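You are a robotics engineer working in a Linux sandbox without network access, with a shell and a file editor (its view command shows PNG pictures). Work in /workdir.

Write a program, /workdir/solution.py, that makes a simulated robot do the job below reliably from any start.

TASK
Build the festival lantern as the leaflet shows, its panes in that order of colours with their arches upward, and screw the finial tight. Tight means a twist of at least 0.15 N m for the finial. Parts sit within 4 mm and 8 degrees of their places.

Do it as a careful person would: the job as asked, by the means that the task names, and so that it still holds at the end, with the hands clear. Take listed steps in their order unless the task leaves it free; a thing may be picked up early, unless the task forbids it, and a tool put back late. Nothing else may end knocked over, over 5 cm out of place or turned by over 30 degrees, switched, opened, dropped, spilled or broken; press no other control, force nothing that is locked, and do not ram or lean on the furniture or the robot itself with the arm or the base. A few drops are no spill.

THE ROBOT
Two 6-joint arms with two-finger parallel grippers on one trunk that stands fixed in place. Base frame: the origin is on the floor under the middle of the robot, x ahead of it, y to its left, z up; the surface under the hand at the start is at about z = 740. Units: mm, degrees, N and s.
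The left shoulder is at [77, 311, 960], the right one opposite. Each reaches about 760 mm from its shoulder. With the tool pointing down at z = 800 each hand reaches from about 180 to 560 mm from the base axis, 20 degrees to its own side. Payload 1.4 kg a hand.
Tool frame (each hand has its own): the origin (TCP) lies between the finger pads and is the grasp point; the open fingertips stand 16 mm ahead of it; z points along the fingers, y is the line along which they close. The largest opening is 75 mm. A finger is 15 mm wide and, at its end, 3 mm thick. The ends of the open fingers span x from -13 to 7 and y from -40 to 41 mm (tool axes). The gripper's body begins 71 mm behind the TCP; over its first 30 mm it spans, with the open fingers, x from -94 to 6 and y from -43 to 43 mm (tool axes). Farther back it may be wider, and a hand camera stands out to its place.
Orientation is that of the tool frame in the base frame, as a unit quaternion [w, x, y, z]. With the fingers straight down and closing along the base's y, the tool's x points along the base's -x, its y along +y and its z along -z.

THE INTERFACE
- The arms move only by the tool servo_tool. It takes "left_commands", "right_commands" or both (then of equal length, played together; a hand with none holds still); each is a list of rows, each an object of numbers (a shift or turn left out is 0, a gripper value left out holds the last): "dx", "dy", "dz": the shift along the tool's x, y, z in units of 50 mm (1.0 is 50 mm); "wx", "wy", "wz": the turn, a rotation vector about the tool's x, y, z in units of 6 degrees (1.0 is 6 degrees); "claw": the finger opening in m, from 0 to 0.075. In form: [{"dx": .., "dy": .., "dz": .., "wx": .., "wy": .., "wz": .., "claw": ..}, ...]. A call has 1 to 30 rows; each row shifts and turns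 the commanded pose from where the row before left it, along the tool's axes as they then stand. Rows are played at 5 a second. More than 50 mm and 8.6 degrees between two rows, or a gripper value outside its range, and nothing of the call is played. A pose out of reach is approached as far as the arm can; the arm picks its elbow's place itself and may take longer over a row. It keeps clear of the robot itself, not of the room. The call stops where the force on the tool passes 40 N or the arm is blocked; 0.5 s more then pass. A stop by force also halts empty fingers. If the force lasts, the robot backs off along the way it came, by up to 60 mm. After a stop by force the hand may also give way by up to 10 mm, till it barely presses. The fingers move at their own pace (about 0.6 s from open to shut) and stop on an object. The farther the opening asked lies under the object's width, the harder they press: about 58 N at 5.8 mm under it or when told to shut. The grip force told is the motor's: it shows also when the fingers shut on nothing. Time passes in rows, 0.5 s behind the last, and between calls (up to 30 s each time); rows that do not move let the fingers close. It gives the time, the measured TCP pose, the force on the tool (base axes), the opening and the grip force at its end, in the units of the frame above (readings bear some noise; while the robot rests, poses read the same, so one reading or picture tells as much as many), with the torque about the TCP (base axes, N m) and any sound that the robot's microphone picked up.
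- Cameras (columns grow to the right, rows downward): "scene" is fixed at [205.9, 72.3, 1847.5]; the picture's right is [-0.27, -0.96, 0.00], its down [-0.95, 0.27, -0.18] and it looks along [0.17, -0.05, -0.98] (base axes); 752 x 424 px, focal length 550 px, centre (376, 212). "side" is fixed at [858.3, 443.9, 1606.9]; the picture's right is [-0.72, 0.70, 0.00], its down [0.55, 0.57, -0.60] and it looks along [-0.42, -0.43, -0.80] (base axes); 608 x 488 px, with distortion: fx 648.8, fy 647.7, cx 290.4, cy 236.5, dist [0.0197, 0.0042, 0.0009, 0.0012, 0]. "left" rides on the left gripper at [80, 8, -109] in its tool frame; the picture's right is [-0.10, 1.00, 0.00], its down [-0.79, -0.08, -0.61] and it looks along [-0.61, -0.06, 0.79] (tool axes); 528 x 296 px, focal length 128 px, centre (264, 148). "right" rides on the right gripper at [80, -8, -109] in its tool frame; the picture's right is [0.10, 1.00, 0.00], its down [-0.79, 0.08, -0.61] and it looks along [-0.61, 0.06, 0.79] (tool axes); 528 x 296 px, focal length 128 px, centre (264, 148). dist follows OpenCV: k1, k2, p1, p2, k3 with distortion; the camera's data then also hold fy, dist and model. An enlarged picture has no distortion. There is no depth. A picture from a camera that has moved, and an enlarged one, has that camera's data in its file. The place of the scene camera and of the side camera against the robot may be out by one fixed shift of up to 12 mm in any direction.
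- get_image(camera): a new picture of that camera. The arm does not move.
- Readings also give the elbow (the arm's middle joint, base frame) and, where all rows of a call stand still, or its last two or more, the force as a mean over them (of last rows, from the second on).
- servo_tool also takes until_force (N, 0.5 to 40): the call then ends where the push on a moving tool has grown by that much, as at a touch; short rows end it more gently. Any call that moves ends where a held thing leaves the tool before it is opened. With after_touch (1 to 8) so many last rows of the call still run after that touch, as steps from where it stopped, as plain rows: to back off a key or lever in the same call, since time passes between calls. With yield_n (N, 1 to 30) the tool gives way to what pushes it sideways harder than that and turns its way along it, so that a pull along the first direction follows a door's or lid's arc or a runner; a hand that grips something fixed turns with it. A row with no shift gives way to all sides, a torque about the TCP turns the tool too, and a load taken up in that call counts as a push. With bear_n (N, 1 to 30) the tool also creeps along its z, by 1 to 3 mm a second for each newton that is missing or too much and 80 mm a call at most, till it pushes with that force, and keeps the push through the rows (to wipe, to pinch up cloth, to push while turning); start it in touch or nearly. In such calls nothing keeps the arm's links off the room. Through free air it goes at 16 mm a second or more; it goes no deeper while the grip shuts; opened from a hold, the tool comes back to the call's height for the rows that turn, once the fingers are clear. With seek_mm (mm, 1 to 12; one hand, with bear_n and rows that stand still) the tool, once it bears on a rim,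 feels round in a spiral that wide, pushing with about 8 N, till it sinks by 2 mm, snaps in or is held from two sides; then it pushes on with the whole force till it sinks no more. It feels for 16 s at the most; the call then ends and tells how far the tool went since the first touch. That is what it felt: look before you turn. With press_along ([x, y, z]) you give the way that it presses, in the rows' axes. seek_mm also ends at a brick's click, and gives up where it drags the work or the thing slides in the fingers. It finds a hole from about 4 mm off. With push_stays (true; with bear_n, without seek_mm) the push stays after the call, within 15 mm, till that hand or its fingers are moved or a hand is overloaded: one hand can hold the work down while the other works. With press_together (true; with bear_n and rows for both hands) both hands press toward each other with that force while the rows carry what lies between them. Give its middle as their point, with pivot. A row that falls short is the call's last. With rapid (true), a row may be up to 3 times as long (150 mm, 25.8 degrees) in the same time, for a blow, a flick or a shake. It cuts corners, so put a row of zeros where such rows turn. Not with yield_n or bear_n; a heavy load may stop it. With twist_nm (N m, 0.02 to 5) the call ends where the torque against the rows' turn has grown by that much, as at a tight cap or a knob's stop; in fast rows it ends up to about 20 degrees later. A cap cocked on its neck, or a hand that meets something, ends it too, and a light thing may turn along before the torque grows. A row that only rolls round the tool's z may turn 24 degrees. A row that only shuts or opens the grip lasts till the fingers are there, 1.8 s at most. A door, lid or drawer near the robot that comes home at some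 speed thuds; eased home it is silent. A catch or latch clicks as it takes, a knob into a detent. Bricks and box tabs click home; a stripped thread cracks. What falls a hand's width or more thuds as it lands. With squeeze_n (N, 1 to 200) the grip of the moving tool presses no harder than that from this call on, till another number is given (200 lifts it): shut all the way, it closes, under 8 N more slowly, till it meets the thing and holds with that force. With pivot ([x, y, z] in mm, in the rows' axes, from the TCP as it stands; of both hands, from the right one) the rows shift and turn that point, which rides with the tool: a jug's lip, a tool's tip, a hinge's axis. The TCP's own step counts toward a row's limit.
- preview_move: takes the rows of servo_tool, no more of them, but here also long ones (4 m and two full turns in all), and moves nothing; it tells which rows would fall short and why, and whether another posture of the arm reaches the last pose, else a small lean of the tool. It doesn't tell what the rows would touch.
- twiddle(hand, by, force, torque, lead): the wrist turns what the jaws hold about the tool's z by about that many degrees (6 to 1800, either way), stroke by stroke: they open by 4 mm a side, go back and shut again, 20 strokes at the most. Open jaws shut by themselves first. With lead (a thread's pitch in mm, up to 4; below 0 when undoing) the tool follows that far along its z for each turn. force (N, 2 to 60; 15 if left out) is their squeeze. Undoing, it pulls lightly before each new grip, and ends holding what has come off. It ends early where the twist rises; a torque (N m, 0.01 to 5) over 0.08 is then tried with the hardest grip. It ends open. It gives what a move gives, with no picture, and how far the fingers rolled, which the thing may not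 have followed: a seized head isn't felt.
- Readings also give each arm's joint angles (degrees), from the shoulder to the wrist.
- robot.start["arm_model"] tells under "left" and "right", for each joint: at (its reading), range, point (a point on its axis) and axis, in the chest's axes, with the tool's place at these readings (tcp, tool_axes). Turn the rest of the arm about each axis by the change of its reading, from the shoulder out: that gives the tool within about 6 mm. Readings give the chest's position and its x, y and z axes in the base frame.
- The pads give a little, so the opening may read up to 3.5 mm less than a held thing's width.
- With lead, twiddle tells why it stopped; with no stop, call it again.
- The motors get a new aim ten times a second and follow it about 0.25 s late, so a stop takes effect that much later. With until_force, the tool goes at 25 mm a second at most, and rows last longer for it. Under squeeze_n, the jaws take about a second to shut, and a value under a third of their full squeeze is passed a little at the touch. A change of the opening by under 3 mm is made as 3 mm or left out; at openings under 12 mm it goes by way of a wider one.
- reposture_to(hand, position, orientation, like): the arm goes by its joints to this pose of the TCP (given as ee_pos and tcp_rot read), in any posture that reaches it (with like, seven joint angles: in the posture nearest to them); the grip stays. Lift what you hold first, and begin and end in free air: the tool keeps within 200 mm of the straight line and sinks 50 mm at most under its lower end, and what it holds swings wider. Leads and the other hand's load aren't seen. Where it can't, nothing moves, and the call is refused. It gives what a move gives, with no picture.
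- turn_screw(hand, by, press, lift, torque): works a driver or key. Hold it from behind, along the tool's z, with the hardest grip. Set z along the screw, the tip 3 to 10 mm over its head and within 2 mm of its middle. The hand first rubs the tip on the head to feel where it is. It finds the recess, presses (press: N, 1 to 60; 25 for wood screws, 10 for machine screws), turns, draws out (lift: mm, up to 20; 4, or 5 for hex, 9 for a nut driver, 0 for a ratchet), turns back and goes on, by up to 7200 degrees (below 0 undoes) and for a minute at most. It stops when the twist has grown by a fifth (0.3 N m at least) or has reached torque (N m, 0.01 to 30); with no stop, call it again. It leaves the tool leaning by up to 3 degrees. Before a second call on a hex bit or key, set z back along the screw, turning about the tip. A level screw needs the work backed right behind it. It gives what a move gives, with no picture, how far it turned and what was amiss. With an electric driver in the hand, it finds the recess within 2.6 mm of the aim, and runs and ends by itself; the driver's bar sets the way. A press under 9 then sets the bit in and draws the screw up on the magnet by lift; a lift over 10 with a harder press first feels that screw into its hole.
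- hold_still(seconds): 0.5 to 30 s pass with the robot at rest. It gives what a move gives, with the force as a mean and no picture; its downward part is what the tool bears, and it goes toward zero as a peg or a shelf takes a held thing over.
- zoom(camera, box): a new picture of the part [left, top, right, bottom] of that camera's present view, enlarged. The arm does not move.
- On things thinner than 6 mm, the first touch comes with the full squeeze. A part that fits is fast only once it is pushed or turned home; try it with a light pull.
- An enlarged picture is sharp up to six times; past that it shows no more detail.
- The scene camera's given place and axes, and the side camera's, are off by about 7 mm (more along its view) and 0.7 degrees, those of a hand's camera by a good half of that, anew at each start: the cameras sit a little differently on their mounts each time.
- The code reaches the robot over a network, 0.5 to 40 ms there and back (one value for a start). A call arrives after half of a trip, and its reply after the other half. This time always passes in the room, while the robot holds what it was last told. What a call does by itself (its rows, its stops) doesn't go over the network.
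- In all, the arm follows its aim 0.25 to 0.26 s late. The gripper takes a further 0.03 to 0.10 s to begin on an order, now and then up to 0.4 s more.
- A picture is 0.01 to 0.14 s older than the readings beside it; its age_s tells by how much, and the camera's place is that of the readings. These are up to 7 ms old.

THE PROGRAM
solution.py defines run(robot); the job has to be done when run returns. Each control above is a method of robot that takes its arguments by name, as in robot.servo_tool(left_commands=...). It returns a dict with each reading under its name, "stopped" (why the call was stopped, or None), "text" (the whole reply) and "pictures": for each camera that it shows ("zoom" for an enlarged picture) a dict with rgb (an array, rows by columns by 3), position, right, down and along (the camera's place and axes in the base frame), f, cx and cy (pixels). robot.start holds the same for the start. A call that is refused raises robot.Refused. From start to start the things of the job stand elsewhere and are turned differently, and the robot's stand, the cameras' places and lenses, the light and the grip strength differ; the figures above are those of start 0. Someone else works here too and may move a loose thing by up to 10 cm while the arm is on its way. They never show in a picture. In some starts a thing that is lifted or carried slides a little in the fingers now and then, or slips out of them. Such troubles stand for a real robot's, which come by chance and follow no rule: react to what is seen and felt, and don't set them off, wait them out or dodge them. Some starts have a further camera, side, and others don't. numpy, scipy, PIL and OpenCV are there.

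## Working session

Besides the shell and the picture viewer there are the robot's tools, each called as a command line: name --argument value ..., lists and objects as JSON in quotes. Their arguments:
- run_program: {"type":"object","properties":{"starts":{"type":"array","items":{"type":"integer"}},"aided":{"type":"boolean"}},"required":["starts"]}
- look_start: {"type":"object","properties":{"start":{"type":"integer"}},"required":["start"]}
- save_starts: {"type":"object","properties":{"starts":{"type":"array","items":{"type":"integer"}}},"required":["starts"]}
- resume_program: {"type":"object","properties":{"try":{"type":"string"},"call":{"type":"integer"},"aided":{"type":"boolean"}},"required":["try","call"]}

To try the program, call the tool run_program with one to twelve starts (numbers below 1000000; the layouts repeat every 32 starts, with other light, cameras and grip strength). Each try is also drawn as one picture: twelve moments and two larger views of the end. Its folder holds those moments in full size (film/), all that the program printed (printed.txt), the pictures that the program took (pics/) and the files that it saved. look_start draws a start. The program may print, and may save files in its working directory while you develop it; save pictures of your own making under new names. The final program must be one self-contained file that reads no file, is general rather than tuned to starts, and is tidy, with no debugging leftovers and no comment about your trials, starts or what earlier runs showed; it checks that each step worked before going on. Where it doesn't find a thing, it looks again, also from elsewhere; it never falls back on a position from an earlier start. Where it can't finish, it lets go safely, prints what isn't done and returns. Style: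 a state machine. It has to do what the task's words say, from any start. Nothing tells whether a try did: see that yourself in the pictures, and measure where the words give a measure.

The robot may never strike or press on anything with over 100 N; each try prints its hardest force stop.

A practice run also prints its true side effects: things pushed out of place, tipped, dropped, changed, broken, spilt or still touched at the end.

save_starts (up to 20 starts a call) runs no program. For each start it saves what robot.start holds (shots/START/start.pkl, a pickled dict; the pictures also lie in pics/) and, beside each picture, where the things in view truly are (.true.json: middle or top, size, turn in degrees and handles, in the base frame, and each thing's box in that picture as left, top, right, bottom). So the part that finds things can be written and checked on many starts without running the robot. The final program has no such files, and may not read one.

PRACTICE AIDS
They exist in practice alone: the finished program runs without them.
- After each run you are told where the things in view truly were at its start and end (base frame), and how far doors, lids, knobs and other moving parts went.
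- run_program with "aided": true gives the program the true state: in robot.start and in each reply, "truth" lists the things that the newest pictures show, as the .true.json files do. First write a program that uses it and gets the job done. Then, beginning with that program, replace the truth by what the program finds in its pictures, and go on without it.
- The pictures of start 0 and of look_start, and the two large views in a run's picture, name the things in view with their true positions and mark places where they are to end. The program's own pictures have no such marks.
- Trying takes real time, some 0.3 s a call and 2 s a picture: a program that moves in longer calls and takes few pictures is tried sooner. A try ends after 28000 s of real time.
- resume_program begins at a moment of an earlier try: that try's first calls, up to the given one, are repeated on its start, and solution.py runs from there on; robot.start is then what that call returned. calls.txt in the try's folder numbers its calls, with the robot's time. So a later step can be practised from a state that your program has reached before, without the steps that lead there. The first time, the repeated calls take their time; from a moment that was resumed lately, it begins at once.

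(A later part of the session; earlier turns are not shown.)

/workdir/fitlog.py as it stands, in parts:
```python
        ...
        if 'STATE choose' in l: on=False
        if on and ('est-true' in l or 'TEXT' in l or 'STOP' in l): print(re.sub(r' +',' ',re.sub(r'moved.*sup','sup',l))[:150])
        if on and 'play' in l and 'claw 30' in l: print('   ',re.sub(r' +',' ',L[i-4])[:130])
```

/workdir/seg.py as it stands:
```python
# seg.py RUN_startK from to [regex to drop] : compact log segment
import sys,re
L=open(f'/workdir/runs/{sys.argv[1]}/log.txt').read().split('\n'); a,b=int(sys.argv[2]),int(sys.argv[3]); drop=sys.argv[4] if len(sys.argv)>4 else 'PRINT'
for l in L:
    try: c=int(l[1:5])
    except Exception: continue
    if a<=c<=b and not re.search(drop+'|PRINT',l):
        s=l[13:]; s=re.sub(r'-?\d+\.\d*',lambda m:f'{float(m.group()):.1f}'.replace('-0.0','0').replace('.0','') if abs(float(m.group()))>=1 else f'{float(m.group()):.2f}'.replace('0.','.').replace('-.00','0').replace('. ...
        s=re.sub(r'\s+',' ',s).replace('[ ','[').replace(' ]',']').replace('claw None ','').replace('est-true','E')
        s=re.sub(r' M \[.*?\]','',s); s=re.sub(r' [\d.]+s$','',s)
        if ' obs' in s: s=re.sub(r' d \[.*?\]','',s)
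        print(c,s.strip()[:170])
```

```bash
cd /workdir && for f in runs/04[589]_*/log.txt runs/051_*/log.txt; do grep -a -B3 "SETBACK fit the .* does not go" $f | grep -aE "est-true|SETBACK" | sed -E 's/ +/ /g; s/moved.*sup/sup/' | awk -v f=$(basename $(dirname $f)) '/SETBACK/{print f, last, "=>", $(NF-1), $NF; next} {last=$0}' ; done | cut -c1-190; python3 seg.py 051_start163 62 106 | cut -c1-170
```

```text
045_start101 [ 779 715.4] green [60.08 0.08 28.06] ax[-1.6 0.43] | est-true [-0.13 -0.6 0.04] tilt 2 sup 13/0.63 => go in
045_start101 [1014 855.5] green [60.23 -0.51 28.27] ax[-1.34 0.16] | est-true [ 0.23 -0.4 0.26] tilt 1 sup 15/0.77 => go in
045_start101 [1295 1051.5] green [60.81 -0.65 28.57] ax[-10.88 0.2 ] | est-true [-0.36 -1.5 -0.22] tilt 11 sup 49/0.79 => go in
045_start97 [ 741 761.8] green [-25.73 353.57 7.67] ax[ 1.08 -1.47] | est-true [ 0.08 -4.54 2.65] tilt 16 sup 43/0.67 => go home
045_start97 [ 797 795.0] green [-99.7 356.36 2.48] ax[-0.48 -1.04] | est-true [-0.06 6.58 2.47] tilt 1 sup 44/0.81 => go home
045_start97 [ 815 816.1] green [-25.18 270.28 2.79] ax[ 0.25 -0.09] | est-true [ 0. -4.79 1.79] tilt 3 sup 48/0.86 => go home
045_start97 [ 829 828.6] green [-100.05 269.13 2.64] ax[0.04 0.63] | est-true [-0.02 -6.4 1.64] tilt 2 sup 43/0.86 => go home
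049_start128 [ 127 125.6] holder [-0.46 -0.47 19.62] ax[-0.2 -0.14] | est-true [0.49 0.5 0.52] tilt 0 sup 212/0.77 => go in
049_start134 [1238 1206.0] FIND find_in_hand True green [-24.5 351.75 6.22] ax[ 2.63 -0.1 ] | est-true [ 1.47 -0.32 0.18] tilt 2 z1.00 perched False moved 0.4 0s => go home
049_start134 [1597 1582.1] ring [ 0.16 -0.64 106.54] ax[-0.32 -0.11] | est-true [-0.87 -0.65 0.54] tilt 0 sup 100/0.88 => go home
051_start162 [ 854 931.7] pillar [-0.47 67.2 19.84] ax[-0.41 0.97] | est-true [-1.84 1.1 3.83] tilt 1 sup 56/0.63 => go home
051_start162 [ 948 984.2] FIND find_in_hand True pillar [ 0.31 67.66 19.38] ax[-0.79 -0.28] | est-true [-1.42 1.4 3.38] tilt 1 z1.00 perched False moved 0.1 0s => go home
051_start162 [1033 1087.3] FIND find_in_hand True pillar [-0.38 66.8 20.09] ax[4.41 0.84] | est-true [-0.3 -0.42 3.93] tilt 176 z1.00 perched False moved 0.1 0s => go home
051_start163 [ 103 109.8] holder [ 0.57 0.09 18.69] ax[-0.23 0.2 ] | est-true [0.52 0.14 0.59] tilt 0 sup 209/0.80 => go home
051_start163 [ 212 193.2] holder [ 0.74 0.79 18.36] ax[-1.34 -0.28] | est-true [ 0.53 -0.25 0.26] tilt 1 sup 205/0.76 => go home
63 obs15 l tcp [-2.3 5.9 61] sup 2110/.86
63 holder [.67 3.4 40.5] ax[.52 -.32] | E [.73 .39 .38] tilt 0 moved [-.96 .03 .50 -.07 .34 0] sup 235/.68
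63 STATE fit holder sb0 rt169
64 play l n6 tcp [-2.6 2.4 43] err [.48 .45 -.09] .49 F [-1.2 .10 -.10] gap 44.9 g26.7
67 obs16 l tcp [-3.1 1.1 43.3] sup 2136/.83
67 holder [.09 -1.4 22.9] ax[-.34 .01] | E [.02 -.39 -.25] tilt 0 moved [.04 .04 -.05 .02 -.42 0] sup 232/.71
68 play l n2 tcp [-2.6 2.5 44] err [-.19 -.06 -1.9] .58 F [-.80 -1.2 -.60] gap 44.9 g26.4
71 obs17 l tcp [-3 1.9 43.5] sup 2155/.83
71 holder [.10 -.52 23] ax[-.30 -.15] | E [.04 .47 -.09] tilt 0 moved [-.13 .02 .03 .05 .07 0] sup 231/.70
72 play l n3 tcp [-2.2 3.1 38.9] err [.91 -.08 2.5] .12 F [-.70 -.30 3.8] gap 44.9 g26.3
75 obs18 l tcp [-1.9 2.8 39.7] sup 2119/.85
75 holder [1.2 .28 19.3] ax[-.65 .22] | E [.06 .33 .18] tilt 1 moved [-.03 -.01 .04 0 -.08 0] sup 208/.76
76 play l n3 tcp [-2.6 2.8 43.1] err [.60 -.41 -2.2] .39 F [.50 -.80 -.80] gap 44.9 g26.5
79 obs19 l tcp [-2.9 3.2 42.2] sup 2160/.84
79 holder [.31 .59 21.8] ax[-.61 .25] | E [.21 -.36 .69] tilt 0 moved [.13 0 -.04 -.02 -.07 0] sup 234/.71
80 play l n3 tcp [-2.5 3.4 38.2] err [.85 -.01 1.4] .22 F [-1.1 .60 1.8] gap 44.9 g26.7
83 obs20 l tcp [-2.2 3 39.2] sup 2115/.84
83 holder [1 .36 18.8] ax[-.85 .31] | E [-.12 .42 .65] tilt 1 moved [-.09 .01 -.01 .02 .10 0] sup 201/.75
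84 play l n3 tcp [-1.3 2.2 43.7] err [1.1 -.36 -.40] .45 F [.80 -.50 -.80] gap 44.9 g26.6
87 obs21 l tcp [-1.3 2.7 42.7] sup 2153/.84
87 holder [1.8 .19 22.3] ax[-.26 .10] | E [.70 .22 .19] tilt 0 moved [.03 -.02 .04 .02 -.04 0] sup 238/.71
88 play l n2 tcp [-1.6 2.5 43.2] err [.72 .08 -2.8] .36 F [-.50 .20 -.90] gap 44.9 g26.9
91 obs22 l tcp [-1.8 2.5 43.3] sup 2138/.83
91 holder [1.2 0 22.9] ax[-.10 .06] | E [.19 .02 -.25] tilt 0 moved [-.02 .01 -.01 .01 0 0] sup 234/.71
92 play l n3 tcp [-2.4 2.9 38.2] err [.20 .58 1.2] .31 F [-2.5 1.4 2] gap 44.9 g26.4
95 obs23 l tcp [-2.4 2.6 39.2] sup 2124/.85
95 holder [.53 .20 18.8] ax[-.05 .06] | E [.50 .22 .67] tilt 0 moved [-.05 .02 -.01 -.02 .05 0] sup 206/.79
96 play l n3 tcp [-3 2.2 38.5] err [.42 -.94 3.8] .22 F [-2.5 2 9.4] gap 44.9 g26.2
99 obs24 l tcp [-2.4 2.6 39.1] sup 2124/.85
99 holder [.57 .18 18.7] ax[-.21 .18] | E [.53 .22 .62] tilt 0 moved [-.01 .01 .02 -.02 0 0] sup 205/.78
100 play l n3 tcp [-2.6 2.3 39.4] err [.83 -.90 4.7] .28 F [-1 1.6 7.5] gap 44.9 g26.1
103 obs25 l tcp [-2.5 2.6 39.2] sup 2137/.85
103 holder [.57 .09 18.7] ax[-.23 .20] | E [.52 .14 .59] tilt 0 moved [.04 -.01 -.04 .01 .02 0] sup 209/.80
103 SETBACK fit the holder does not go home
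103 STATE recover holder sb1 rt220
104 play l n2 tcp [-3.6 2.3 43.8] err [-.93 -.66 -2.7] .66 F [1.5 -.90 -.20] gap 44.9 g26
105 play l n5 tcp [-3.4 2.9 61] err [-.72 -.48 -2.5] .31 F [-.30 0 -1.1] gap 44.9 g26.7
105 STATE plan holder sb1 rt224
105 take l at [-131 -23 0] tilt30 w46 c1.1 q[34 38 109 3 91 3] | put l at [-170 80 0] tilt30 w46 c.90 q[22 26 132 -7 86 -6]
105 STATE carry holder sb1 rt227
106 play l n14 tcp [-173 80 40.4] err [.98 -2.6 .64] .19 F [.40 -.50 -1.4] gap 44.9 g26.5
```

```bash
cd /workdir && wc -l src/*.py && cat build.sh && cat src/g_find.py
```

```text
    22 src/a_head.py
   120 src/b2_colours.py
   118 src/b_geom.py
   154 src/c_solids.py
   201 src/d_vision.py
    84 src/e_kit.py
    56 src/f_linkage.py
   414 src/g_find.py
   272 src/h_arm.py
    83 src/i_room.py
   440 src/j_plan.py
   802 src/k_job.py
  2766 total
#!/bin/bash
# build.sh [extra files | checkpoint.pkl]: dev build ; build.sh final : final build
cd /workdir
if [ "$1" = final ]; then cat $(ls src/*.py | LC_ALL=C sort) > solution.py; else
cat $(ls src/*.py | LC_ALL=C sort) devlog.py > solution.py
for f in "$@"; do case $f in *.pkl) echo "_CK = '$(base64 -w0 $f)'" >> solution.py;; *) cat $f >> solution.py;; esac; done
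fi
python3 -m py_compile solution.py && wc -l solution.py

# ---------------------------------------------------------------------------- finding things

UPRIGHT, UPSIDE_DOWN, LYING = np.eye(3), turn([180, 0, 0]), turn([0, 90, 0])
RESTS = {   # the ways each part can lie on even ground
    'holder': [UPRIGHT, UPSIDE_DOWN, LYING], 'candle': [UPRIGHT, LYING], 'pillar': [LYING, UPRIGHT],
    'ring': [UPRIGHT, UPSIDE_DOWN], 'dome': [UPRIGHT, turn([0, 140, 0])], 'bead': [UPRIGHT, LYING, UPSIDE_DOWN],
    'finial': [UPRIGHT, LYING, turn([0, 121, 0])], **{colour: [LYING] for colour in PANE_COLOURS},
}
DIRECTIONS = np.array([polar(math.sqrt(1 - z * z), 137.508 * k, z) for k, z in enumerate(np.linspace(-0.993, 0.993, 140))])
RANDOM = np.random.default_rng(0)


class Part(Body):
    """A loose part. Its origin is in the middle of its underside."""

    def __init__(self, name, T=None, steady=False):
        super().__init__(name, SOLIDS[name], T)
        self.steady = steady    # in a stand or in the lantern, so that it can serve as a landmark
        self.known = steady     # seen from near by since it last came to rest
        self.perched = False    # not lying as it would on even ground
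        self.middle = self.solids[0].middle
        self.skin = np.concatenate([solid.skin(3.0) for solid in self.solids])
        self.radius = np.linalg.norm(self.skin - self.middle, axis=1).max()
        self.corners = self.skin[np.unique((self.skin @ DIRECTIONS.T).argmax(0))]
        self.half_width = self.skin[:, 1].max()
        self.blur = 0.35 / self.half_width
        self.flip = pose(2 * self.middle, UPSIDE_DOWN)  # changes its two ends over

    @property
    def centre(self):
        return carry(self.world, self.middle)

    @property
    def berth(self):
        """What a hand keeps clear of: its skin, but more round a pillar in the lantern, which jumps out at a touch."""
        return self.skin + 1.5 * unit(self.skin * [1, 1, 0]) * (self.name == 'pillar' and self.parent is not None)

    def doubt(self, shift, tilt, spin=None, about=None):
        """A covariance of its pose, for shifts along the world's axes and turns about its middle or another point."""
        frame = pose(self.middle if about is None else about, self.world[:3, :3].T)
        return scatter(frame, np.r_[np.broadcast_to(shift, 3), tilt, tilt, tilt if spin is None else spin])

    def doubt_in_hand(self, slide):
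        """A covariance of its pose between two finger pads, where it can slide up or down and pivot."""
        play = 0.2 * slide
        return self.doubt((0, 0, slide), 0) + scatter(inverse(self.T) @ PADS, [play, 0.2, play, 0.3, 1.6 * slide, 0.3])

    def height_over_ground(self, T):
        points = carry(T, self.skin)
        return float((points[:, 2] - ground(points)).min())

    def slide_from(self, T):
        """How far its ends lie from where they would at another pose."""
        ends = [np.zeros(3), 2 * self.middle]
        return float(np.linalg.norm(carry(self.T, ends) - carry(T, ends), axis=1).max())

    def alike(self, A, B):
        """Whether it lies about the same way at two poses."""
        across = abs(A[:3, 0] @ B[:3, 0]) if self.name in PANE_COLOURS else 1.0
        return norm(carry(A - B, self.middle)) < 7 and min(A[:3, 2] @ B[:3, 2], across) > 0.94

    @staticmethod
    def pinched(T, nominal):
        """The pose nearest to T that flat pads allow a part which they could hold at a nominal pose; in the tool's frame."""
        nominal = inverse(PADS) @ nominal
        return PADS @ from_step(to_step(inverse(PADS) @ T @ inverse(nominal)) * [1, 0, 1, 0, 1, 0]) @ nominal

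    def level(self, within):
        """Sets it exactly as it would rest if it lies nearly so on even ground, and tells whether it does."""
        axis, points = self.T[:3, 2], carry(self.T, self.skin)
        if np.ptp(ground(points[points[:, 2] < points[:, 2].min() + 0.4 * self.radius])) > 0:
            return False
        for rest in sorted(RESTS[self.name], key=lambda rest: abs(math.acos(rest[2, 2]) - math.acos(np.clip(axis[2], -1, 1)))):
            goal = np.r_[unit(axis[:2]) * norm(rest[:2, 2]), rest[2, 2]]
            rotation = swing_onto(axis, goal) @ self.T[:3, :3]
            if self.name in PANE_COLOURS:
                rotation = swing_onto(rotation[:, 1], rotation[:, 1] * [1, 1, 0]) @ rotation
            if norm(turn_vector(rotation @ self.T[:3, :3].T)) < within:
                self.T = pose(self.centre - rotation @ self.middle, rotation)
                return True
        return False

    def guises(self):
        """Its pose, and for the bead and the ring also the one with its two ends changed over; the more upright first."""
        poses = [self.T] + [self.T @ self.flip] * (self.name in ('bead', 'ring'))
        return [T for T in poses if T[2, 2] > max(each[2, 2] for each in poses) - 1]

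    def land(self, eye):
        """Shifts it along the line of sight till it rests on the ground, for one picture tells little of distance."""
        sight = unit(self.centre - eye)
        self.T = shifted(self.T, sight * self.height_over_ground(self.T) / max(-sight[2], 0.5))

    def hang_by_its_end(self):
        """Lets it slide down in the hand till only its thin upper end is between the fingers."""
        hand = self.parent.world
        slide = carry(self.world, self.skin)[:, 2].max() - carry(hand, [0.8, 0, 16])[2] - 18
        self.T = inverse(hand) @ shifted(self.world, -slide * UP)

    def resting(self, place, rotation):
        """Its pose on the ground with its middle over this place, leaning on the mat's edge where it would."""
        beyond = np.r_[MAT_LOW - place[:2], place[:2] - MAT_HIGH]
        axis = [(0, -1, 0), (1, 0, 0), (0, 1, 0), (-1, 0, 0)][beyond.argmax()]
        poses = []
        for lean in (0, 5, 9, 14, 19, 25) if -3 < beyond.max() < self.radius else (0,):
            leaning = turn(np.multiply(axis, lean)) @ rotation
            T = pose(np.r_[place[:2], 0] - leaning @ self.middle, leaning)
            poses.append(shifted(T, -self.height_over_ground(T) * UP))
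        return min(poses, key=lambda T: carry(T, self.middle)[2])


def ground(points):
    """The height of the table, the mat or the lantern's base under each point."""
    flat = np.asarray(points)[..., :2]
    on_base = (np.abs(flat @ np.array([polar(1, angle)[:2] for angle in (0, 60, 120)]).T) < 76).all(-1)
    return np.where(on_base, FLOOR_Z, np.where(((flat > MAT_LOW) & (flat < MAT_HIGH)).all(-1), 0.0, TABLE_Z))


def find_board(view, height):
    """The board's pose in the frame of the view's camera, from the outline of its blue mat at about this height."""
    cell = 6.0
    x, y = np.mgrid[0:1000:cell, -900:900:cell]
    pixels = view.project(np.stack([x, y, np.full_like(x, height)], -1))
    blue = np.tanh(likelihood(view.colour(pixels), MATERIAL['mat']) - 1.0) * view.inside(pixels)
    best = (-np.inf, None)
    for yaw in range(-30, 31, 2):
        around = np.mgrid[-50:51, -90:91].transpose(1, 2, 0) * cell @ turn([0, 0, yaw])[:2, :2]
        beyond = np.maximum(MAT_LOW - around, around - MAT_HIGH).max(-1)
        shape = np.where(beyond < 0, 1.0, -1.0) * (np.abs(beyond) < 40)
        score = cv2.filter2D(blue.astype(np.float32), -1, shape.astype(np.float32), borderType=cv2.BORDER_CONSTANT)
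        i = np.unravel_index(score.argmax(), score.shape)
        best = max(best, (score[i], spun(yaw, (x[i], y[i], height))), key=lambda pair: pair[0])
    return best[1]


def find_leaflet(view):
    """The leaflet's pose, from its pale lower outline against the table."""
    outline = np.concatenate([np.linspace(a, b, 30) for a, b in (LEAFLET[:2], LEAFLET[[1, 2]], LEAFLET[[0, 3]])])
    outline = outline[outline[:, 2] < 200]
    inward = 7 * np.where(outline[:, 2:] == 0, unit(LEAFLET[3] - LEAFLET[0]), -np.sign(outline * [0, 1, 0]))
    places = np.mgrid[130:280:5, -150:151:6, TABLE_Z:TABLE_Z + 1].reshape(3, -1).T
    best = (-np.inf, None)
    for yaw in range(-22, 23, 2):
        pixels = [view.project(places[:, None] + carry(spun(yaw), outline + side * inward)) for side in (1, -1)]
        inner, outer = (np.tanh((view.colour(each) @ [-1, 1, 0] + 0.44) / 0.08) for each in pixels)
        score = ((inner - outer) * view.inside(pixels[0]) * view.inside(pixels[1])).sum(1)
        best = max(best, (score.max(), spun(yaw, places[score.argmax()])), key=lambda pair: pair[0])
    return best[1]


def window(view, centre, radius, cells):
    """A square grid of pixels over what lies within a radius of a point, and the size in mm of one of its cells there."""
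    far = max(carry(inverse(view.camera.world), centre)[2], radius)
    middle = view.project(centre)
    half = radius * view.f / far * math.hypot(1, norm(middle - view.centre) / view.f)
    steps = np.linspace(-half, half, cells)
    return middle + np.stack(np.meshgrid(steps, steps), -1), 2 * half / (cells - 1) * far / view.f


def evidence(views, part, others, cells=72, against=None):
    """How much of a part's area in the views (in mm²) looks like it rather than like what lies behind; and that area.

    If a material is given, only the area counts that has this material behind it.
    """
    good = area = 0.0
    for view in views:
        pixels, cell = window(view, part.centre, 1.12 * part.radius, cells)
        pixels = pixels[view.inside(pixels)]
        depth, material, _ = view.cast([part], pixels)
        pixels, material, depth = (each[np.isfinite(depth)] for each in (pixels, material, depth))
        behind_depth, behind, _ = view.cast(others, pixels)
        shows = (depth < behind_depth) & (behind == MATERIAL[against] if against else KIN[material] != KIN[behind])
        if shows.any():
            good += float(testimony(view.colour(pixels[shows][None])[0], material[shows], behind[shows]).sum()) * cell ** 2
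            area += int(shows.sum()) * cell ** 2
    return good, area


def borne_out(part, match, views, others):
    """Whether the views show a part where a match has put it: by its edges, or by fewer of them and its colours."""
    if match.shows(part):
        return True
    if part.name == 'bead':     # it may not stand out from the white leaflet, but on its stud it hides the gilt collar
        good, area = evidence(views, part, others, against='gilt')
        if good > 0.2 * max(area, 50.0):
            return True
    good, area = evidence(views, part, others)
    return match.support(part)[1] > 0.2 and good > 0.6 * max(area, 50.0)


def belied(part, view, others):
    """Whether a view shows the background where it ought to show a part."""
    sight = part.centre - view.camera.world[:3, 3]
    if part.name in PANE_COLOURS and abs(unit(sight) @ part.world[:3, 0]) < 0.4:    # glare takes its colour away
        return False
    good, area = evidence([view], part, others, 40)
    return area > max(700.0, 120 * (norm(sight) / view.f) ** 2) and good < (0 if part.name == 'pillar' else -0.3) * area


def blame(view, scene, marks, suspects):
    """Moves that one of some bodies, each with how far it may be off, by which the marks fit a view best; or none."""
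    def fit():
        slack = {body: np.multiply(doubt, 0.04) for body, doubt in suspects.items()}
        return Match([view], scene, slack, [4], marks).support()[0], [body.T for body in suspects]

    def restore(poses):
        for body, T in zip(suspects, poses):
            body.T = T

    start = [body.T for body in suspects]
    outcomes = [(1.1 * fit()[0] + 5, start)]
    for body, doubt in suspects.items():
        restore(start)
        Match([view], scene, {body: doubt}, [24, 16, 10, 6, 4], marks)
        outcomes.append(fit())
    restore(max(outcomes, key=lambda outcome: outcome[0])[1])


def likely_places(view, part, others):
    """Places on the table where a view has the part's colours and the other models do not explain them."""
    cell = 3.0
    x, y = np.mgrid[-240:340:cell, -700:480:cell]
    points = np.stack([x, y, ground(np.stack([x, y], -1)) + 8.0], -1)
    pixels = view.project(points)
    shows = view.inside(pixels)
    if not shows.any():
        return []
    behind, colour = view.cast(others, pixels[shows])[1], view.colour(pixels)[shows]
    materials = {int(material) for solid in part.solids for material in solid.material} - {MATERIAL['finger'], MATERIAL['bore']}
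    gain = np.zeros(x.shape, np.float32)
    gain[shows] = np.max([testimony(colour, material, behind) for material in materials], 0) * (behind != MATERIAL['other'])
    spot, around = (cv2.GaussianBlur(np.maximum(gain, 0), (0, 0), size * part.radius / cell) for size in (0.45, 1.3))
    gain = spot - around
    places = []
    while len(places) < 4 and gain.max() > 0.03:
        i = np.unravel_index(gain.argmax(), gain.shape)
        places.append((float(gain[i]), view, points[i]))
        gain[np.hypot(x - x[i], y - y[i]) < 1.3 * part.radius] = 0
    return places


@functools.cache
def aspects(name):
    """For each of the DIRECTIONS: points that show on a part from there, their materials, and the area that they cover."""
    part, found = Part(name), []
    square = 2 * (np.outer(np.arange(2500) + 0.5, [0.7548777, 0.5698403]) % 1) - 1
    for direction in DIRECTIONS:
        eye = part.middle + 600 * direction
        rays = unit(part.middle + part.radius * square @ swing_onto(UP, direction)[:, :2].T - eye)
        depth, material, _ = cast([part], eye, rays)
        hits = np.flatnonzero(np.isfinite(depth))
        i = np.resize(hits, 96)
        found.append((eye + depth[i, None] * rays[i], material[i], 4 * part.radius ** 2 * len(hits) / len(rays)))
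    return [np.array(each) for each in zip(*found)]


class Clues:
    """How far the colours round a place in a view speak for each material of a part, rather than for the other things."""

    CELLS = 120

    def __init__(self, view, part, others, place, reach):
        self.view, self.part, self.eye = view, part, view.camera.world[:3, 3]
        self.far = norm(place - self.eye)
        pixels, _ = window(view, place, reach, self.CELLS)
        self.corner, self.cell = pixels[0, 0], pixels[0, 1, 0] - pixels[0, 0, 0]
        self.depth, behind = (each.reshape(self.CELLS, -1) for each in view.cast(others, pixels.reshape(-1, 2))[:2])
        colour, shows = view.colour(pixels), view.inside(pixels)
        shows[[0, -1]] = shows[:, [0, -1]] = False
        self.votes = np.zeros((len(MATERIAL), self.CELLS, self.CELLS))
        for material in np.unique(aspects(part.name)[1]):
            self.votes[material] = cv2.GaussianBlur(testimony(colour, material, behind), (0, 0), 0.6) * shows

    def score(self, poses):
        """For each of many poses, the area (in mm²) that speaks for it less the area that speaks against it."""
        points, materials, areas = aspects(self.part.name)
        eyes = np.einsum('nji,nj->ni', poses[:, :3, :3], self.eye - poses[:, :3, 3]) - self.part.middle
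        k = (eyes @ DIRECTIONS.T).argmax(1)
        points = carry_each(poses, points[k])
        column, row = np.clip(np.rint((self.view.project(points) - self.corner) / self.cell), 0, self.CELLS - 1).astype(int).T
        shows = np.linalg.norm(points - self.eye, axis=2) < self.depth[row.T, column.T] + 2
        return (self.votes[materials[k], row.T, column.T] * shows).mean(1) * areas[k] * self.far ** 2 / (eyes ** 2).sum(1)


def varied(poses, doubt, count):
    """So many poses at random round each of these, with this covariance."""
    steps = RANDOM.multivariate_normal(np.zeros(6), doubt, len(poses) * count)
    return np.repeat(poses, count, 0) @ poses_of(steps[:, :3], turns_of(steps[:, 3:]))


def heights(part, poses):
    """How high a part is over the ground at each of many poses."""
    corners = carry_each(poses, part.corners)
    return (corners[..., 2] - ground(corners)).min(1)


def climb(clues, part, poses, doubt, flips=False):
    """Varies the most promising of many poses till they suit the clues. Gives the best few that differ, with their scores."""
    def scores(poses):
        height = heights(part, poses) * (part.parent is None)
        afloat = np.maximum(height, 0) * (len(clues) > 1)
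        poses[:, 2, 3] += afloat - height
        return sum(each.score(poses) for each in clues) / len(clues) * (1 - np.minimum(afloat, 12) / 120)

    score = scores(poses)
    for k, share in enumerate(np.geomspace(1, 0.1, 14)):
        best = np.argsort(-score)[:64]
        poses = poses[best]
        if flips and k == 6:
            poses[40:] = poses[:24] @ part.flip
        tries = varied(poses, share ** 2 * doubt, 12)
        tries[::12] = poses
        score = scores(tries).reshape(-1, 12)
        poses, score = tries[12 * np.arange(len(poses)) + score.argmax(1)], score.max(1)
    found = []
    for i in np.argsort(-score)[:40]:
        if score[i] > 0.7 * score.max() > 0 and not any(part.alike(poses[i], T) for _, T in found):
            found.append((float(score[i]), poses[i]))
    return found[:5]


def likely_poses(views, part, others, place, spread, guesses=()):
    """The poses, with their scores, in which a part may rest within spread of a place; then the best for each rest."""
    def strewn(rotations):
        poses = poses_of(place + RANDOM.normal(0, spread / 2, (len(rotations), 3)) - rotations @ part.middle, rotations)
        poses[:, 2, 3] -= heights(part, poses)
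        return poses

    clues = [Clues(view, part, others, place, part.radius + 1.3 * spread) for view in views]
    rests, shift = RESTS[part.name], 1.5 + part.radius / 18
    level = [strewn(turns_of(RANDOM.uniform(0, 360, (700, 1)) * UP) @ rest) for rest in rests]
    doubt = scatter(pose(part.middle), [shift] * 3 + [10] * 3)
    poses = level + [strewn(Rotation.from_quat(RANDOM.normal(size=(1500, 4))).as_matrix())]
    poses += [guesses, varied(np.array(guesses), doubt, 200)] if len(guesses) else []
    found = climb(clues, part, np.concatenate(poses), doubt, True)
    for rest, poses in zip(rests, level) if len(views) > 1 else ():
        best = climb(clues, part, poses, scatter(pose(part.middle, rest.T), [shift, shift, 0.01, 0.01, 0.01, 10]))[:1]
        found += [each for each in best if not any(part.alike(each[1], T) for _, T in found)]
    return found


def settle(views, part, others, loose=()):
    """Matches a resting part to views, freely and then as on even ground. Keeps the better; gives how well it is borne out."""
    def match(shift, tilt, searches):
        if grounded:
            part.land(views[0].camera.world[:3, 3])
        free = {part: part.doubt(shift, tilt, 8), **{view.camera: [0.5, 0.5, 0.5, 0.1, 0.1, 0.1] for view in loose}}
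        return Match(views, others + [part], free, searches, [part] + others[:4] * bool(loose), 3.0)

    def score(match):
        (good, area), edges = evidence(views, part, others, 110), match.support(part, 2.0)[1]
        share = 0.2 if edges > 0.52 and len(views) > 1 else 0.35    # deep shade leaves edges, but little colour
        least = max(share * area, min(0.25 * part.radius, 0.6 * part.half_width) * part.radius)
        unusual = part.T[2, 2] < {'holder': 0.8, 'pillar': -0.8}.get(part.name, -2)
        return good * math.sqrt(edges) * (good > least and edges > 0.35) * (0.8 if unusual else 1.0)

    grounded = len(views) == 1 and part.height_over_ground(part.T) < 4
    match((3, 3, 2), 6, [10, 7])
    best = (score(match((2, 2, 1.5), 5, [5, 4])), part.T, True)
    if part.level(45 if grounded else 8) and (grounded or abs(part.height_over_ground(part.T)) < 4):
        match((2, 2, 0.5), 0.2, [7, 5])
        best = max(best, (1.12 * score(match((1, 1, 0.3), 0.2, [4])), part.T, False), key=lambda each: each[0])
    return best


def keep_best(part, candidates, others, spots=()):
    """Gives a part the best of some poses, each with the views that suggest it. Tells whether any is borne out.

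    A pose in which it sits at one of the spots is the more likely for that.
    """
    best = (0.0, part.T, part.perched)
    for views, part.T in candidates:
        score, part.T, perched = settle(views, part, others, views[1:])
        score *= 1.25 if any(spot.holds(part) for spot in spots) else 1.0
        best = max(best, (score, part.T, perched), key=lambda each: each[0])
    _, part.T, part.perched = best
    part.T = part.guises()[0]
    return best[0] > 0


def find_near(views, part, others, spots=()):
    """Works out how a part rests near where it is thought to be, from views of that place. Tells whether it is there."""
    guesses = [part.T] + [spot.nearest(part) for spot in spots]
    poses = likely_poses(views, part, others, part.centre, 22, guesses)
    return keep_best(part, [(views, T) for T in guesses + [T for _, T in poses]], others, spots)


def find_part(views, part, others, ruled_out=()):
    """Searches views of the table for a part, except at some places. Sets its pose and tells whether it was found."""
    places, poses = list(ruled_out), []
    for _, _, place in sorted((each for view in views for each in likely_places(view, part, others)), key=lambda each: -each[0]):
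        if len(places) < 6 + len(ruled_out) and all(norm((place - other)[:2]) > 0.6 * part.radius for other in places):
            places.append(place)
            view = min(views, key=lambda view: np.abs(view.project(place) / view.size - 0.5).max())
            poses += [(score, [view], T) for score, T in likely_poses([view], part, others, place, 0.3 * part.radius + 4)[:3]]
    return keep_best(part, [each[1:] for each in sorted(poses, key=lambda each: -each[0])[:8]], others)


def find_in_hand(views, part, others, before):
    """Works out how a part has slid in the fingers since it had a pose there. Tells whether the views bear that out."""
    hand, guesses = part.parent.world, [part.T]
    poses = varied(np.array([hand @ before]), part.doubt_in_hand(9), 1500)
    clues = [Clues(view, part, others, part.centre, part.radius + 25) for view in views]
    guesses += [part.pinched(inverse(hand) @ T, before) for _, T in climb(clues, part, poses, part.doubt_in_hand(3))]
    guesses += [part.T @ part.flip] * (part.name == 'pillar')
    best = (0.0, guesses[0])
    for T in guesses:
        part.T = T
        count, edges = Match(views, others + [part], {part: part.doubt_in_hand(3)}, [11, 7, 4], [part]).support(within=2.0)
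        good, area = evidence(views, part, others)
        if good > 0.35 * area and edges > 0.4 and count > 10:
            best = max(best, (good * edges * (1.15 if T is guesses[0] else 1), part.T), key=lambda pair: pair[0])
    part.T = best[1]
    return best[0] > 0
```

```bash
cd /workdir && cat t_flip4.py | head -80
```

```text
from rf import *
FL=pose([0,0,102],UPSIDE_DOWN)
cases=pickle.load(open('/tmp/flipcases.pkl','rb'))
def duel(views,p,others,yellow=False):
    tot=0
    for v in views:
        for z in (5,97):
            T=p.T; px,cell=window(v,carry(p.world,z*UP),11,40); px=px[v.inside(px)]
            if not len(px): continue
            a=v.cast(others+[p],px)[1]; p.T=T@FL; b=v.cast(others+[p],px)[1]; p.T=T
            g=MATERIAL['gilt']; d=(a==g)!=(b==g)
            if not d.any(): continue
            col=v.colour(px[None])[0]
            if yellow:
                # classes learnt on the spot
                rgb=v.sample(px[None])[0]; f=np.c_[col[:,:2],0.3*col[:,2]]
                G,B=f[(a==g)&(b==g)],f[(a!=g)&(b!=g)]
                if len(G)<10 or len(B)<10: continue
                dg=np.median(KDTree(G).query(f[d],8)[0],1); db=np.median(KDTree(B).query(f[d],8)[0],1)
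                w=(db-dg)/(db+dg+1e-3)
                tot+=(w*np.where(a[d]==g,1,-1)).sum()*cell**2
            else: tot+=vote(col[d],a[d],b[d]).sum()*cell**2
    return tot
def grad(views,p,others):
    out=[]
    T0=p.T
    for p.T in (T0,T0@FL):
        tot=0
        for v in views:
            e=Edges(v,p,others+[p],4,1.5); z=e.local[:,2]
            for m in (z<10,z>92):
                if m.sum()<5: continue
                px=v.project(carry(p.world,e.local[m])); n=e.normal[m]
                sh=np.mgrid[-1:1.1:.5,-1:1.1:.5].reshape(2,-1).T
                q=px[None]+sh[:,None]
                g=np.linalg.norm(v.colour(q+.8*n)-v.colour(q-.8*n),axis=-1)
                tot+=np.sqrt(g).mean(1).max()
        out.append(tot)
    p.T=T0
    return out[0]-out[1]
def sup(views,p,others):
    out=[]; T0=p.T
    for p.T in (T0,T0@FL):
        m=Match(views,others+[p],{p:p.doubt(.5,.5)},[4,4],[p],1.5); good=n=0
        for e in m.edges:
            k=(e.local[:,2]<11)|(e.local[:,2]>91); good+=(e.weight/(1+(e.misses()/.7)**2))[k].sum(); n+=k.sum()
        out.append(good/max(n,1))
    p.T=T0
    return out[0]-out[1]
R=[]
for run,k,al in cases:
    if run=='045_start96' and obs(run)[k]['call']>1090 or run=='049_start130' and 814<obs(run)[k]['call']<830: continue
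    o,vs,p,others=setup(run,k); p.T=o['T'].copy(); s=-1 if al>2.2 else 1
    r=[s*duel(vs,p,others),s*duel(vs,p,others,True),s*100*grad(vs,p,others),s*100*sup(vs,p,others)]; R.append(r)
    if min(r)<0 or s<0: print(run,o['call'],f'along {al:5.1f}','FLIP' if al>2.2 else '    ',np.round(r),flush=True)
R=np.array(R); print((R<=0).sum(0),len(R),np.percentile(R,[5,10,25,50],axis=0))
```

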